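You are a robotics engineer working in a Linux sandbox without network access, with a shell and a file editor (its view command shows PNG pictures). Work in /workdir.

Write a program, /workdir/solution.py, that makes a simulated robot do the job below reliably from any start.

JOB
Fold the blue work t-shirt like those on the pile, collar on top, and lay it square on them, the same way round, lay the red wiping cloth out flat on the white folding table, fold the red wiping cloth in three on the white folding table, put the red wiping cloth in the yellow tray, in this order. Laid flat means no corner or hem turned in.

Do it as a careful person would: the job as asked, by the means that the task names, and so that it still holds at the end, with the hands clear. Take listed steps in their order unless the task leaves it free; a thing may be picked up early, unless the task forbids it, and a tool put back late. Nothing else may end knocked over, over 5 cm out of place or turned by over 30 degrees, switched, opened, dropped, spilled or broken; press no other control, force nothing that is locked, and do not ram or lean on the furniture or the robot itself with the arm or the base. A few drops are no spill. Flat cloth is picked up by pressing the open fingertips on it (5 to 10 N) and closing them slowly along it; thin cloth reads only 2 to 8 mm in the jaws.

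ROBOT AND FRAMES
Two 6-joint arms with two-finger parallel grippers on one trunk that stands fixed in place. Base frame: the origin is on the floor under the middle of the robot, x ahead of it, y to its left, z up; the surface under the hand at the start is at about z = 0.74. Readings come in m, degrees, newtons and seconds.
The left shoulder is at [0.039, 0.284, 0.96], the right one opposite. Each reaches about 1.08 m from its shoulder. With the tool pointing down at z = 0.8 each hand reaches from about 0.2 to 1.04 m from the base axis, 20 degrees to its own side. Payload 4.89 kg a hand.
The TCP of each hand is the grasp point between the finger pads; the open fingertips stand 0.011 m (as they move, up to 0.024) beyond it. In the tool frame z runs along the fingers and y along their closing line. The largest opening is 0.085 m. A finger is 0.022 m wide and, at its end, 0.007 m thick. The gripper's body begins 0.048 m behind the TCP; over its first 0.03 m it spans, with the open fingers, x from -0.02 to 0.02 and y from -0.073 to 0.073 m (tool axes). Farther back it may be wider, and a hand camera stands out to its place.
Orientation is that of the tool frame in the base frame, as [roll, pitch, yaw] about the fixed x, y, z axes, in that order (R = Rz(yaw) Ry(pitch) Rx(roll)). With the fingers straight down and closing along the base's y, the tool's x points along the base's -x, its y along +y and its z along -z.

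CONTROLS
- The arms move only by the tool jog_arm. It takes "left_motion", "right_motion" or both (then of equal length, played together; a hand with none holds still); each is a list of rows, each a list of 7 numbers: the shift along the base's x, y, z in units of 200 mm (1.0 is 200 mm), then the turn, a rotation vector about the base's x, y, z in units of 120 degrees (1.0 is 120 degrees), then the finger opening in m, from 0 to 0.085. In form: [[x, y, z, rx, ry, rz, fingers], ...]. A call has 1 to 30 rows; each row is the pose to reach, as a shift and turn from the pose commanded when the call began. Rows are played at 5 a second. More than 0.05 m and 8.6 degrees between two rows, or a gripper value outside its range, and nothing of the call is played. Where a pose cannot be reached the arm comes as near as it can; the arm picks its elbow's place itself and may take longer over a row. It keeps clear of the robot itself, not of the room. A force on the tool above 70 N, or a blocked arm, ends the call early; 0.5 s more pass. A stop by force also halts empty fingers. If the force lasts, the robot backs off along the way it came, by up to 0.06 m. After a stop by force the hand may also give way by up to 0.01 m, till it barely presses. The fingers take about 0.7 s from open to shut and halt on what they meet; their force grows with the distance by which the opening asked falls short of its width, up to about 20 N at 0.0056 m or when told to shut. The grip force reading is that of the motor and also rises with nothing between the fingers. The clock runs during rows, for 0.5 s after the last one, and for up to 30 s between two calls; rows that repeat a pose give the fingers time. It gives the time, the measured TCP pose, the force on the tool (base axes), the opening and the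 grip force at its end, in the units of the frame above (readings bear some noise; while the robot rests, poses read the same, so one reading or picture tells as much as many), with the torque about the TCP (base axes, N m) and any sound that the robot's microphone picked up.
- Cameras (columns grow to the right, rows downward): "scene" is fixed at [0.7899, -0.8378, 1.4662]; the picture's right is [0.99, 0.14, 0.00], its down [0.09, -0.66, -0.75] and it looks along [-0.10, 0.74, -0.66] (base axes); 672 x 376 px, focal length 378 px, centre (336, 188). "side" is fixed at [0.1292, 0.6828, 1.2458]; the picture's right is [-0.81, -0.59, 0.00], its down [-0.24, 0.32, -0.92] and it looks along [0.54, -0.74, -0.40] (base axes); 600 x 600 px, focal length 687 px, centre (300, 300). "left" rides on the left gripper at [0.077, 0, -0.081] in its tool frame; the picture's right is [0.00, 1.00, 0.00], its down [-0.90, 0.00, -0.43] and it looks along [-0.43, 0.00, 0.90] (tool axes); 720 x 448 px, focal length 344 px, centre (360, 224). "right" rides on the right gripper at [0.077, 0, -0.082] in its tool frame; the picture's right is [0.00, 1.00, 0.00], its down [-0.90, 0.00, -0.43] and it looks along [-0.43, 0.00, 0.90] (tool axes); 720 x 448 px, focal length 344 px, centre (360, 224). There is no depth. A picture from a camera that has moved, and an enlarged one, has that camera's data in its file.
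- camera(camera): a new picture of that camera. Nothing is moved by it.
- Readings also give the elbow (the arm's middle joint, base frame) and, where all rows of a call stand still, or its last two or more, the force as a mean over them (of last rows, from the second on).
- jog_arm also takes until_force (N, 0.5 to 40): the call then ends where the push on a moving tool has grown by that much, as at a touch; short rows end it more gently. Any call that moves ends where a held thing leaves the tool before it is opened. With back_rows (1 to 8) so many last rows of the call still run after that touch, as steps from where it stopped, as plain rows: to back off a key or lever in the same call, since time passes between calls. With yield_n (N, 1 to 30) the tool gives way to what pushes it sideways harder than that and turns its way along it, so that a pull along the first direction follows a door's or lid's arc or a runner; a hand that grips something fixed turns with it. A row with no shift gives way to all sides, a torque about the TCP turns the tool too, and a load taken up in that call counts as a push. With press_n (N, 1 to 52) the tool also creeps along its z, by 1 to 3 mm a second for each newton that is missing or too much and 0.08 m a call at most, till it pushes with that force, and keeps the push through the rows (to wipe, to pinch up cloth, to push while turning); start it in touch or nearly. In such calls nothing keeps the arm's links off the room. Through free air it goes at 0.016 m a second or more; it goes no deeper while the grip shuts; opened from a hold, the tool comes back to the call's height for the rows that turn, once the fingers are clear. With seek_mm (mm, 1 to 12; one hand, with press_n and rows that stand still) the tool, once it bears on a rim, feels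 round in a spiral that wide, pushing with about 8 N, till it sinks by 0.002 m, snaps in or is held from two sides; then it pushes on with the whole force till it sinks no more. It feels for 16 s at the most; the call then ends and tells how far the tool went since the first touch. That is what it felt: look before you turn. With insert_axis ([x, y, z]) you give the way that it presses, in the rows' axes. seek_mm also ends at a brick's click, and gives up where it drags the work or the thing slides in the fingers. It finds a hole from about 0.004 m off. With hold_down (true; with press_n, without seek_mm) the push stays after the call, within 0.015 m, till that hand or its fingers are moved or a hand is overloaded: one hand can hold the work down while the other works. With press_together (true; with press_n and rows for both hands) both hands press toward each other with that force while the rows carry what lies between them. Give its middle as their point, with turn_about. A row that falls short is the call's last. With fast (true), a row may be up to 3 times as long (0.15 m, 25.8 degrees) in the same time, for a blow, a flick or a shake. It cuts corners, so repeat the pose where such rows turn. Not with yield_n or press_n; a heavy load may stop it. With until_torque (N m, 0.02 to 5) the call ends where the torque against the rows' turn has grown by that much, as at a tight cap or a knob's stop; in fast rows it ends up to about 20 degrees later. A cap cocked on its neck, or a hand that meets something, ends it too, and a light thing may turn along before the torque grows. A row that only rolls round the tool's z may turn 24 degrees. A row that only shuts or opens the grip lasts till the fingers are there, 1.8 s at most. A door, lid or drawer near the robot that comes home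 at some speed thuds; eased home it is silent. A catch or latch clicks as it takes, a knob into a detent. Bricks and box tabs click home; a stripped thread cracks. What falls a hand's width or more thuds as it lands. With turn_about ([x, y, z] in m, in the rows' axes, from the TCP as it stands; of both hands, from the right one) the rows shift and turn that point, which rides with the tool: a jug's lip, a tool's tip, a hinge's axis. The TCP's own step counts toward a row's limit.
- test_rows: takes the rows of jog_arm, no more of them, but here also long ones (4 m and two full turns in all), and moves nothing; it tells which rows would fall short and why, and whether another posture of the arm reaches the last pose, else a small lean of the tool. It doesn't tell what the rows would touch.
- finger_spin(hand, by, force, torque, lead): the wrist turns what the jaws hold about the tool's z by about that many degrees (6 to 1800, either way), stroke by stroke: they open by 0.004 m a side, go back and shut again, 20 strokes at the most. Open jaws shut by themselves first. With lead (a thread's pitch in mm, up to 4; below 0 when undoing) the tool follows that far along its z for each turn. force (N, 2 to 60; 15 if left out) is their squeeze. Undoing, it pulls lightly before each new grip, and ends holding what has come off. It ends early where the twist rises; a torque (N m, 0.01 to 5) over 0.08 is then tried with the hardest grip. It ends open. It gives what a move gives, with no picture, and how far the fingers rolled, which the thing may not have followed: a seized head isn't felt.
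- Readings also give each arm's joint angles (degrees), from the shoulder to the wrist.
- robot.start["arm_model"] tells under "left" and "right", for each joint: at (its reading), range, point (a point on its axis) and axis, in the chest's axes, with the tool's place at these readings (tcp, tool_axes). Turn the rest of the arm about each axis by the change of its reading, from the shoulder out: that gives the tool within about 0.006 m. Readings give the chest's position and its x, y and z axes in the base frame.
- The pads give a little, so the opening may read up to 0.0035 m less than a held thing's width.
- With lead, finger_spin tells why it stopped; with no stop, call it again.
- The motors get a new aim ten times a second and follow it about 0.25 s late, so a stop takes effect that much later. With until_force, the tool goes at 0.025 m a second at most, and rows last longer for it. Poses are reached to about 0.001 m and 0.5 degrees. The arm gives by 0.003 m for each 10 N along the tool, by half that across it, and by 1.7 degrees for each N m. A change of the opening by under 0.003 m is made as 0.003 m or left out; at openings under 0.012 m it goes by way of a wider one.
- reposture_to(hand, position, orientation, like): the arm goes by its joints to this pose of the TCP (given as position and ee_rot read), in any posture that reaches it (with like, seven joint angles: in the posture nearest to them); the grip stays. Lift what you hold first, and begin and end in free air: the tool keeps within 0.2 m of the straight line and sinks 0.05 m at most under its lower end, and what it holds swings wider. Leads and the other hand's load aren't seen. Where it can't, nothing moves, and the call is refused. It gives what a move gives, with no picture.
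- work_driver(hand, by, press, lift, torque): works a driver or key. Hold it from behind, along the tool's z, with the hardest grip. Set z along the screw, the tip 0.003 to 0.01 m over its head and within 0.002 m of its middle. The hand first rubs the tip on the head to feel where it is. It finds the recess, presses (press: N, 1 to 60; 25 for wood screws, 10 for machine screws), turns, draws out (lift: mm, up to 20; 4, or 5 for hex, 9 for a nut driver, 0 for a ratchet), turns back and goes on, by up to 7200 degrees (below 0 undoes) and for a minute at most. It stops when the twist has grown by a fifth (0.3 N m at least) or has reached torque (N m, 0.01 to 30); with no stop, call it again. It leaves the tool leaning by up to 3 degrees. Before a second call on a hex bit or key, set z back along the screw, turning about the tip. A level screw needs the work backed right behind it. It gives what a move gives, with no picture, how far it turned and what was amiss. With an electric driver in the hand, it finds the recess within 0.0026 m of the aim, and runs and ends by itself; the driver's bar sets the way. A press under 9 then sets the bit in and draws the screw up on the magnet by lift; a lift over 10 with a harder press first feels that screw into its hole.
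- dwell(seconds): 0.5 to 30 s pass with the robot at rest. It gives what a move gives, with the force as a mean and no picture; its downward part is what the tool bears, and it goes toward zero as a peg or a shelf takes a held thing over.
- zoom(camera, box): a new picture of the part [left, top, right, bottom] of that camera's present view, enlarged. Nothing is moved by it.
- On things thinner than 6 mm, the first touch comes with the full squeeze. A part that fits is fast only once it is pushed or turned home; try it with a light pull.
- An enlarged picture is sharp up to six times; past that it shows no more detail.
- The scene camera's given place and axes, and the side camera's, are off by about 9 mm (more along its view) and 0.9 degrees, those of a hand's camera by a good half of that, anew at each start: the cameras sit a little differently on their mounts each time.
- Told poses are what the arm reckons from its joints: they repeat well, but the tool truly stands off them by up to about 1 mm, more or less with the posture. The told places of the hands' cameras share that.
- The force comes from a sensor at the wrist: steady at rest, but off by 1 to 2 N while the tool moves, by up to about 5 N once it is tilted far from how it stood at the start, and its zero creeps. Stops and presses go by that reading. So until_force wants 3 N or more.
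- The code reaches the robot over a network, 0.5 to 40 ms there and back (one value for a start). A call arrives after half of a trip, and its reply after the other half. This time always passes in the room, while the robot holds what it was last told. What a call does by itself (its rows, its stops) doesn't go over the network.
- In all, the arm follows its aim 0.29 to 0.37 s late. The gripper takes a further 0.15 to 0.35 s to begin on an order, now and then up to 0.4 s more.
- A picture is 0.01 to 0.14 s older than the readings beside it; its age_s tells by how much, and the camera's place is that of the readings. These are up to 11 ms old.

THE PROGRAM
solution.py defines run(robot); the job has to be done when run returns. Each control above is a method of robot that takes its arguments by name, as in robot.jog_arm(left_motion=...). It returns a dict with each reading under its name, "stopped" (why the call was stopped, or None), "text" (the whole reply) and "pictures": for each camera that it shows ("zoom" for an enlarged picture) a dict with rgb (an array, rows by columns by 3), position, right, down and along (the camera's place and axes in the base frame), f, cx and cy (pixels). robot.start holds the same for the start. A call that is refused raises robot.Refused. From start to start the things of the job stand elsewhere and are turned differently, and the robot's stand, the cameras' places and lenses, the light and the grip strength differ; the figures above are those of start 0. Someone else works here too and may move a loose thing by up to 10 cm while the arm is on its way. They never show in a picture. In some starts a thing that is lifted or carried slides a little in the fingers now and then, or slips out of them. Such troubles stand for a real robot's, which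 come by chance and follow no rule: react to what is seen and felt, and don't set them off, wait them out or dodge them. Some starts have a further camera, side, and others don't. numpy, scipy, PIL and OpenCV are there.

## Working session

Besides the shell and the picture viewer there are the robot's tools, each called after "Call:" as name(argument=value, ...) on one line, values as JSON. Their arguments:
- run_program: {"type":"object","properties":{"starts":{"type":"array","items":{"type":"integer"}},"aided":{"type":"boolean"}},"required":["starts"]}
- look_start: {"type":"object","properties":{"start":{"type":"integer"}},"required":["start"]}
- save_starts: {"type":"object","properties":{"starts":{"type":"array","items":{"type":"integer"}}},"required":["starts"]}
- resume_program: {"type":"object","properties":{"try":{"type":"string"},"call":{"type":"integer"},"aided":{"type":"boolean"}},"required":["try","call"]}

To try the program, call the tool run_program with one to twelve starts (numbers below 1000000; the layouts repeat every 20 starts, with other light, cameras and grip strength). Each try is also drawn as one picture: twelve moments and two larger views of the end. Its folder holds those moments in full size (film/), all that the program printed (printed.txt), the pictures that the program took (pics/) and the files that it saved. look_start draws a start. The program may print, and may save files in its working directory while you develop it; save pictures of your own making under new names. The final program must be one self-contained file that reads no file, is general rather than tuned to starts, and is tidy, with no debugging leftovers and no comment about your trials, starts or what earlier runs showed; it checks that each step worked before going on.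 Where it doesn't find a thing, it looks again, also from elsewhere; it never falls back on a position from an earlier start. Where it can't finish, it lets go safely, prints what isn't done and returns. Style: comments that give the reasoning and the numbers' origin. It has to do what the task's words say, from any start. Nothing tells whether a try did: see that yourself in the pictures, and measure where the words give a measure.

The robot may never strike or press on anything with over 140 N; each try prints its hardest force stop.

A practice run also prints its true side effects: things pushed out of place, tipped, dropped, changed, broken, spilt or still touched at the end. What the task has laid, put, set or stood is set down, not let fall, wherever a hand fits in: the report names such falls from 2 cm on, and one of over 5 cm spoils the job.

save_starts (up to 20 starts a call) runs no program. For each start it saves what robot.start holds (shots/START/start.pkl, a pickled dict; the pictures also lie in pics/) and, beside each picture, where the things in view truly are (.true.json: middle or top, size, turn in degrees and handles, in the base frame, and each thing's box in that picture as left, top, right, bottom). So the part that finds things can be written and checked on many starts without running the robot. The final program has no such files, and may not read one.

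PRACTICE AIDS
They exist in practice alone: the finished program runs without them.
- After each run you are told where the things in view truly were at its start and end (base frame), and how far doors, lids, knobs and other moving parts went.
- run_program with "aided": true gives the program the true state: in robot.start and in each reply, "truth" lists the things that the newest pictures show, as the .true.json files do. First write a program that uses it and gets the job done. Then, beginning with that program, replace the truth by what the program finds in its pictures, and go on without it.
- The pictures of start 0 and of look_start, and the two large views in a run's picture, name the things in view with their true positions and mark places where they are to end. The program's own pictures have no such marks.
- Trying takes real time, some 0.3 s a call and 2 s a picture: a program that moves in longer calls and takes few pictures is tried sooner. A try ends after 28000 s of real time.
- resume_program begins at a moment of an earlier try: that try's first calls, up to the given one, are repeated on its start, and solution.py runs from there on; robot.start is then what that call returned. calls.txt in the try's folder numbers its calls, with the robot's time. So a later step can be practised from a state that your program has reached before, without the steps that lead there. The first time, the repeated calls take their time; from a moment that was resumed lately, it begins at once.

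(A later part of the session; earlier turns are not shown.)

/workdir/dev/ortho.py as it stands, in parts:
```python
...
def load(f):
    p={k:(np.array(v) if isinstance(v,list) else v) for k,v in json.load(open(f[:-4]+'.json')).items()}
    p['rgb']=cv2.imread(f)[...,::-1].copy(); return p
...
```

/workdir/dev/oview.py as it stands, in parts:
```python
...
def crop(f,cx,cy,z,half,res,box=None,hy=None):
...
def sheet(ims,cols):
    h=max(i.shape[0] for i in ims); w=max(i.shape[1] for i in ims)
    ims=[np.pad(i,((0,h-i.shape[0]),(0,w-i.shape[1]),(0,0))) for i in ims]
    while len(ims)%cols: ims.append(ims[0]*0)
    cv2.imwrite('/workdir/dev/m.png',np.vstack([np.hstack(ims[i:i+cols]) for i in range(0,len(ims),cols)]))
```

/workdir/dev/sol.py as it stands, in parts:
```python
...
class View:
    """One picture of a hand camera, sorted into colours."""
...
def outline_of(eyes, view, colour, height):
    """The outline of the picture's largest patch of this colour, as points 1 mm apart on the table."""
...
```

View /workdir/dev/m1.png

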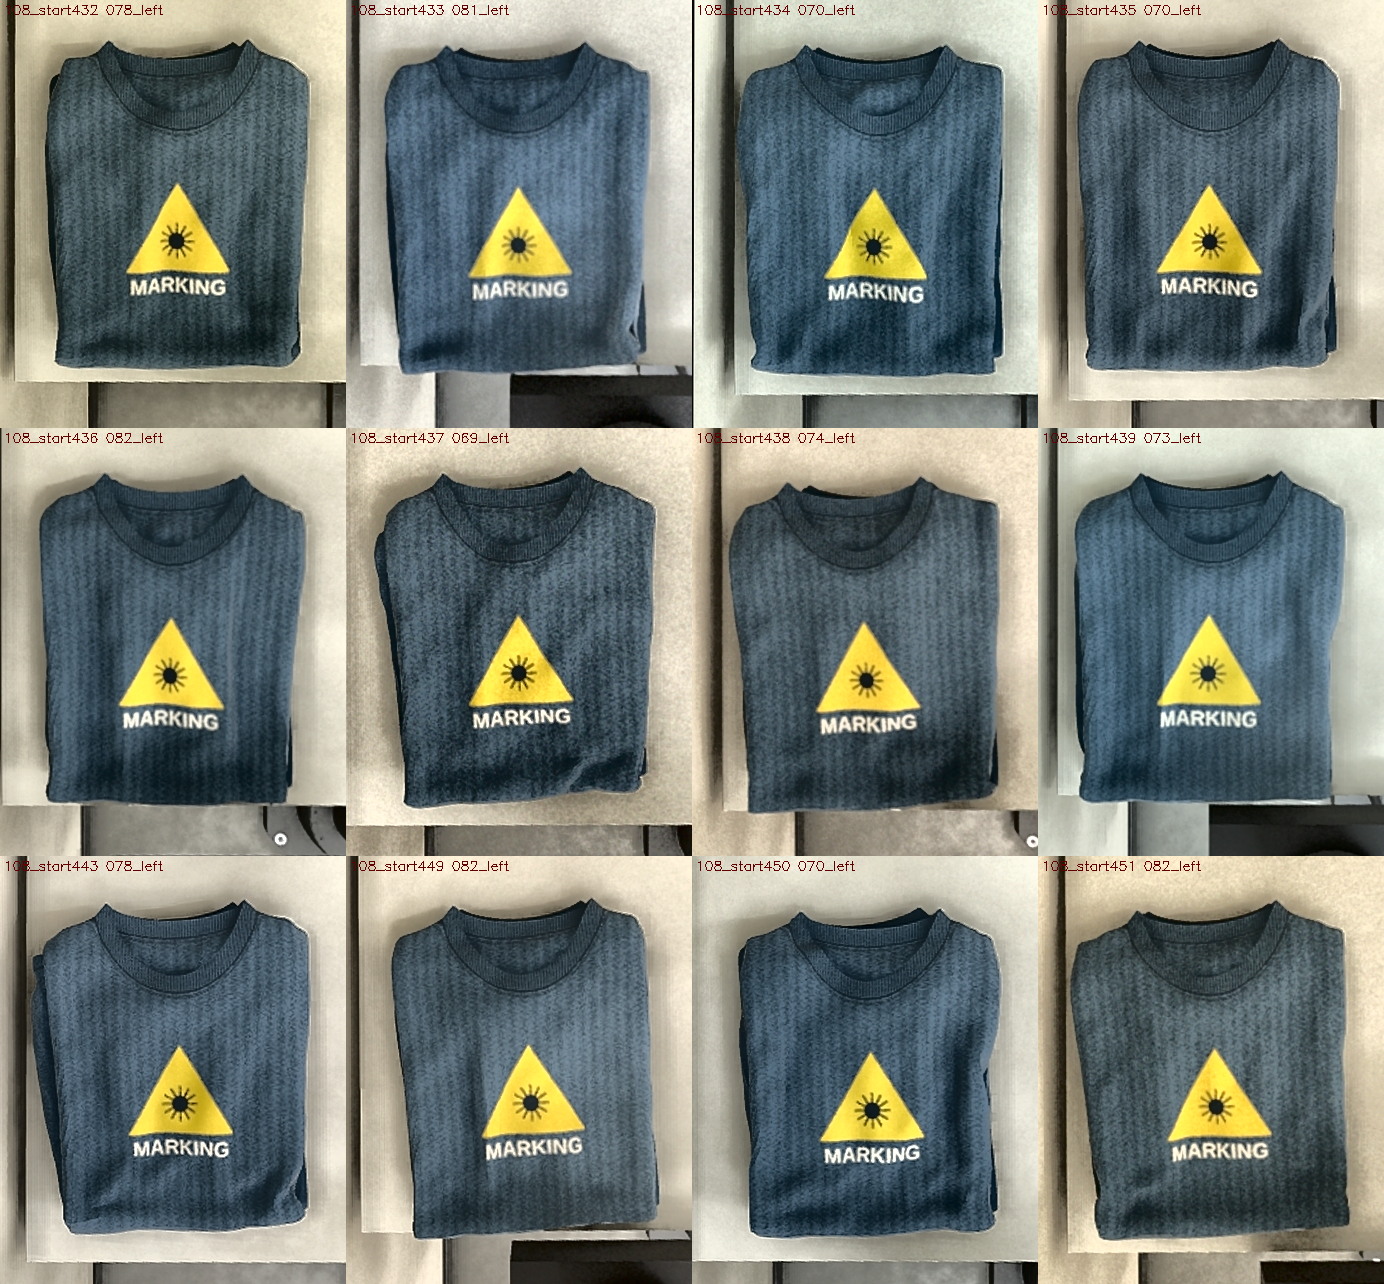

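View /workdir/dev/m2.png

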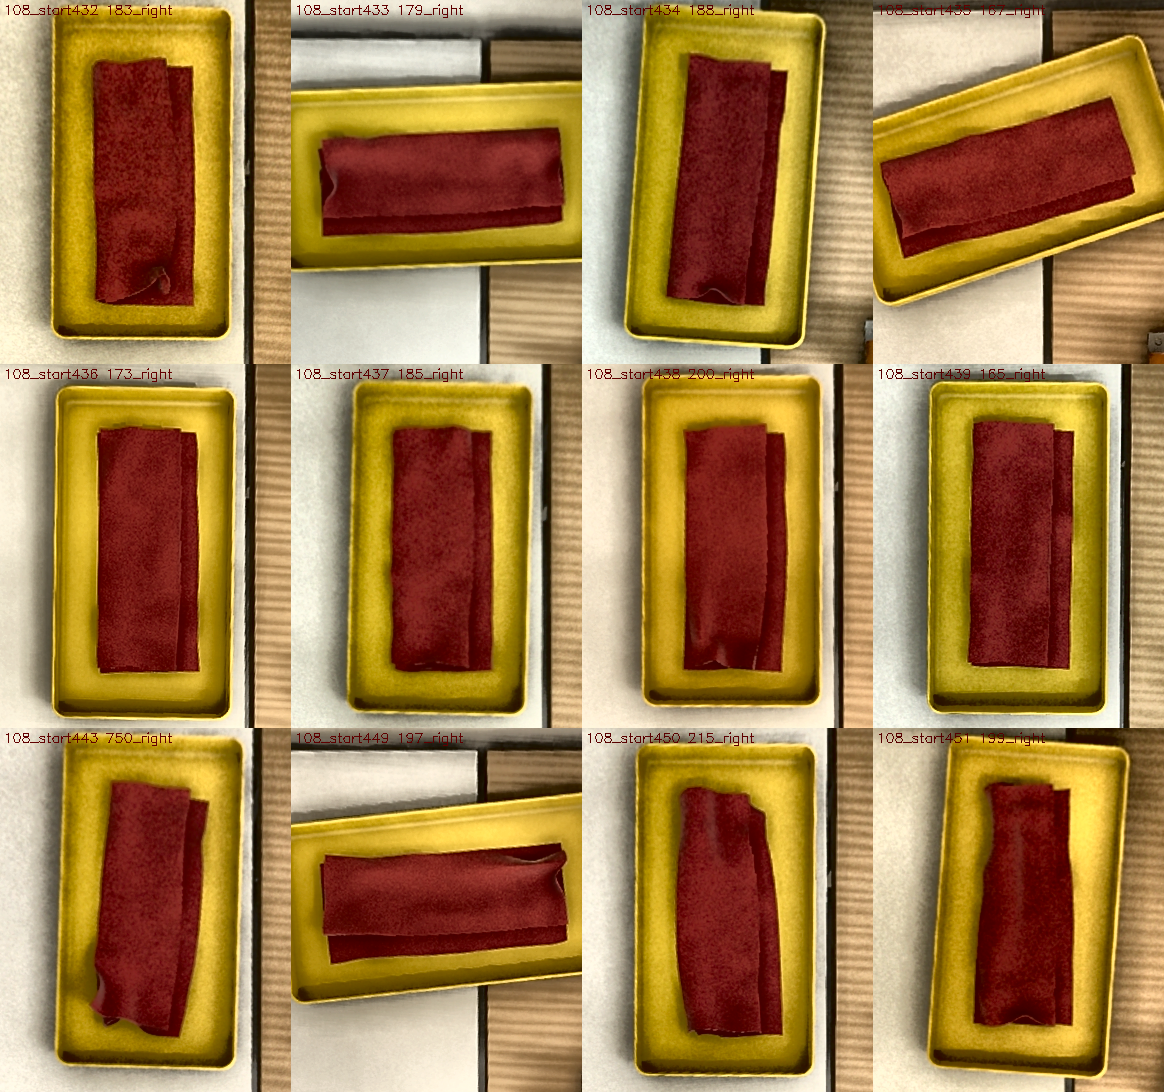

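View /workdir/dev/m3.png

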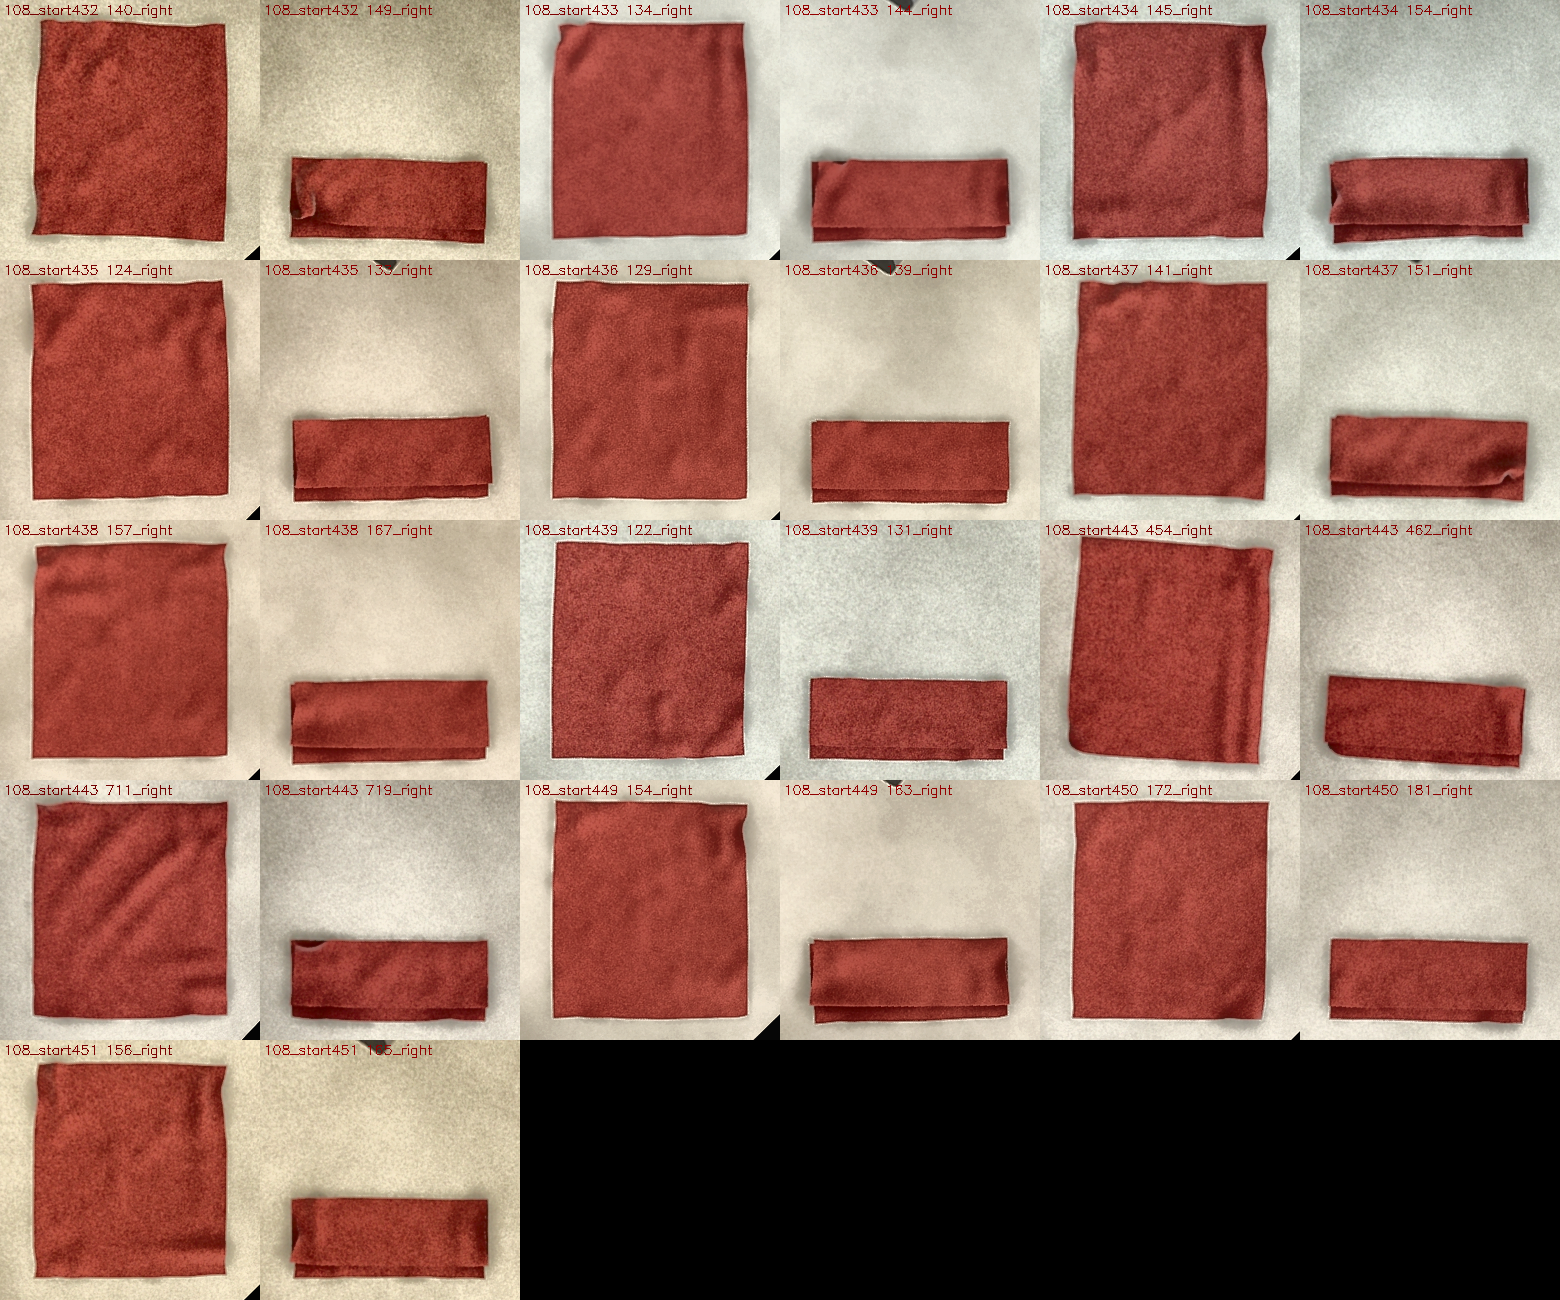

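```bash
cd /workdir/dev; sed -n 1,80p judge.py; ls ../runs/108_start443/film | head -30
```

```text
"""judge.py shirts|tray RUN...  : last views of the pile / of the tray"""
import sys,glob; sys.path.insert(0,'/workdir/dev')
from oview import *
import sol
class E: error={'left':np.zeros(6),'right':np.zeros(6)}
def enh(im):
    g=cv2.cvtColor(im,cv2.COLOR_BGR2LAB); g[...,0]=cv2.createCLAHE(2.5,(2,2)).apply(g[...,0]); return cv2.cvtColor(g,cv2.COLOR_LAB2BGR)
ims=[]
for d in sys.argv[2:]:
    if sys.argv[1]=='shirts':
        f=sorted(glob.glob(d+'/pics/*left.png'))[-1]; p=load(f)
        o=sol.outline_of(E,sol.View('left',p),'blue',0.05); c=p['position'][:2]
        o=o[np.linalg.norm(o-c,axis=1)<0.3]; c=(o.max(0)+o.min(0))/2
        ims.append(enh(crop(f,*c,0.79,0.235,0.0011,hy=0.19)))
    else:
        f=sorted(glob.glob(d+'/pics/*right.png'))[-1]; p=load(f)
        o=sol.outline_of(E,sol.View('right',p),'red',0.003); c=(o.max(0)+o.min(0))/2
        ims.append(enh(crop(f,*c,0.745,0.2,0.0011,hy=0.16)))
sheet(ims,4)
00_0s.png
01_57s.png
02_96s.png
03_157s.png
04_249s.png
05_350s.png
06_543s.png
07_720s.png
08_892s.png
09_1103s.png
10_1291s.png
11_1564s.png
```

View /workdir/runs/108_start443/film.png

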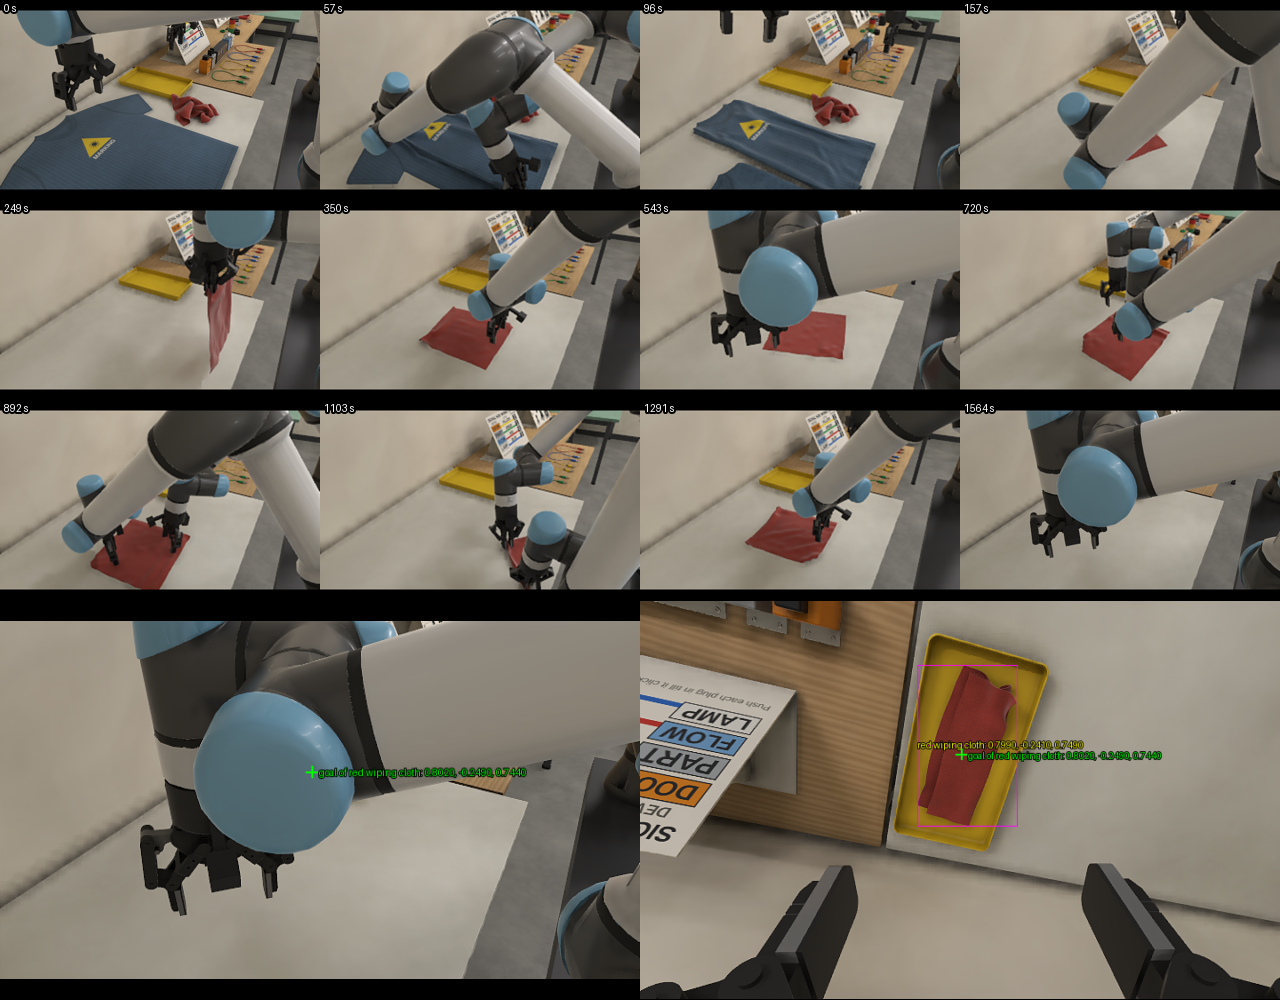

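```bash
cd /workdir/dev; cat > last_measure.py <<'EOF'
import sys,glob; sys.path.insert(0,'/workdir/dev')
from oview import *
import sol
class E: error={'left':np.zeros(6),'right':np.zeros(6)}
def enh(im):
    g=cv2.cvtColor(im,cv2.COLOR_BGR2LAB); g[...,0]=cv2.createCLAHE(3.5,(2,2)).apply(g[...,0]); return cv2.cvtColor(g,cv2.COLOR_LAB2BGR)
ims=[]
for d in sys.argv[1:]:
    f=sorted(glob.glob(d+'/pics/*left.png'))[-1]; p=load(f)
    o=sol.outline_of(E,sol.View('left',p),'blue',0.05); c=p['position'][:2]
    o=o[np.linalg.norm(o-c,axis=1)<0.3]; c=(o.max(0)+o.min(0))/2
    r=cv2.minAreaRect((o*1000).astype(np.float32))
    print(d,'outline box mm',np.round(sorted(r[1])),'cam',np.round(p['position'],3),'centre',np.round(c,3))
    im=enh(crop(f,*c,0.79,0.215,0.0005,hy=0.18))
    for k in range(0,im.shape[1],20):
        cv2.line(im,(k,im.shape[0]//4),(k,im.shape[0]//4+6),(0,0,255),1)
    ims.append(im)
sheet(ims,2)
EOF
python3 last_measure.py ../runs/108_start443 ../runs/108_start437; cp m.png m4.png; python3 last_measure.py ../runs/108_*
```

```text
../runs/108_start443 outline box mm [300. 354.] cam [0.51  0.711 1.34 ] centre [0.506 0.709]
../runs/108_start437 outline box mm [310. 365.] cam [0.503 0.581 1.34 ] centre [0.496 0.573]
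../runs/108_start432 outline box mm [287. 359.] cam [0.539 0.654 1.34 ] centre [0.53  0.644]
../runs/108_start433 outline box mm [290. 359.] cam [0.377 0.542 1.34 ] centre [0.361 0.542]
../runs/108_start434 outline box mm [294. 365.] cam [0.552 0.619 1.34 ] centre [0.543 0.63 ]
../runs/108_start435 outline box mm [284. 357.] cam [0.513 0.67  1.34 ] centre [0.5   0.665]
../runs/108_start436 outline box mm [290. 361.] cam [0.438 0.483 1.34 ] centre [0.423 0.476]
../runs/108_start437 outline box mm [310. 365.] cam [0.503 0.581 1.34 ] centre [0.496 0.573]
../runs/108_start438 outline box mm [297. 362.] cam [0.441 0.603 1.34 ] centre [0.427 0.608]
../runs/108_start439 outline box mm [290. 356.] cam [0.374 0.557 1.34 ] centre [0.362 0.552]
../runs/108_start443 outline box mm [300. 354.] cam [0.51  0.711 1.34 ] centre [0.506 0.709]
../runs/108_start449 outline box mm [276. 357.] cam [0.386 0.535 1.34 ] centre [0.37  0.544]
../runs/108_start450 outline box mm [294. 367.] cam [0.5   0.57  1.341] centre [0.507 0.562]
../runs/108_start451 outline box mm [301. 361.] cam [0.396 0.609 1.34 ] centre [0.393 0.613]
```

View /workdir/dev/m4.png

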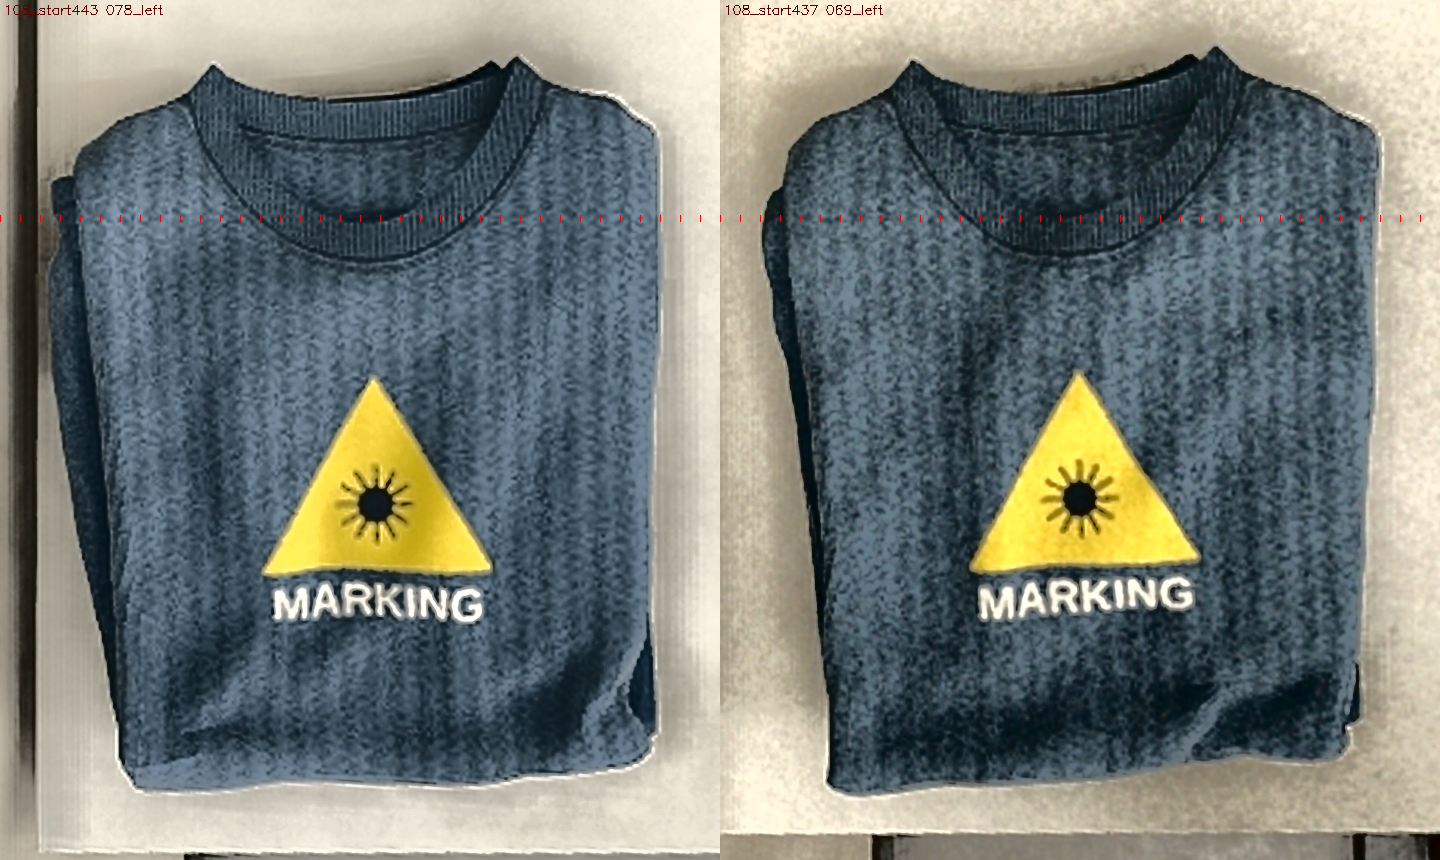

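```bash
cd /workdir; md5sum solution.py dev/final_candidate3.py; ls runs/108_start443; head -5 runs/108_start443/calls.txt | cut -c1-260; echo; for d in runs/093_* runs/108_*; do echo "$d $(grep -ciE 'slip|left the tool|leaves the tool|lost|thud|fell|drop' $d/calls.txt)"; done; echo; grep -hiE 'slip|left the|lost|thud|fell|drop' runs/093_*/calls.txt runs/108_*/calls.txt | cut -c1-260 | head -20; grep -nE 'open\(|pickle|imwrite|np\.load|truth' solution.py | head
```

```text
ee0ed9513f1d086b3ace4b6282f14920  solution.py
ee0ed9513f1d086b3ace4b6282f14920  dev/final_candidate3.py
calls.txt
film
film.png
log.txt
pics
printed.txt
solution.py
1 2.3 s jog_arm
2 2.3 s camera
3 2.4 s camera
4 5.3 s jog_arm
5 5.3 s camera

runs/093_start400 0
runs/093_start401 0
runs/093_start402 0
runs/093_start403 0
runs/093_start404 0
runs/093_start405 0
runs/093_start406 0
runs/093_start407 0
runs/093_start408 0
runs/093_start409 0
runs/093_start410 0
runs/093_start411 0
runs/108_start432 0
runs/108_start433 0
runs/108_start434 0
runs/108_start435 0
runs/108_start436 0
runs/108_start437 0
runs/108_start438 0
runs/108_start439 0
runs/108_start443 0
runs/108_start449 0
runs/108_start450 0
runs/108_start451 0
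```

```bash
cd /workdir; head -c 1200 runs/108_start443/log.txt; echo; echo ----; for d in runs/093_* runs/108_*; do echo "$d $(grep -ciE 'slip|slid|left the|leaves the|lost|thud|fell|drop' $d/log.txt)"; done; echo ----; grep -hiE 'stop|slip|slid|left the|lost|thud|fell|drop|refus|sound' runs/093_*/log.txt runs/108_*/log.txt | sed -E 's/-?[0-9]+(\.[0-9]+)?/N/g' | cut -c1-200 | sort | uniq -c | sort -rn | head -20
```

```text
errors {'left': [0.00345, -0.00328, -0.00857, 0.00412, 0.00178, 0.00303], 'right': [-0.00381, 0.00078, 0.00207, -0.00138, 0.00015, -0.00971]}

----
runs/093_start400 0
runs/093_start401 0
runs/093_start402 0
runs/093_start403 0
runs/093_start404 0
runs/093_start405 0
runs/093_start406 0
runs/093_start407 0
runs/093_start408 0
runs/093_start409 0
runs/093_start410 0
runs/093_start411 0
runs/108_start432 0
runs/108_start433 0
runs/108_start434 0
runs/108_start435 0
runs/108_start436 0
runs/108_start437 0
runs/108_start438 0
runs/108_start439 0
runs/108_start443 0
runs/108_start449 0
runs/108_start450 0
runs/108_start451 0
----
```

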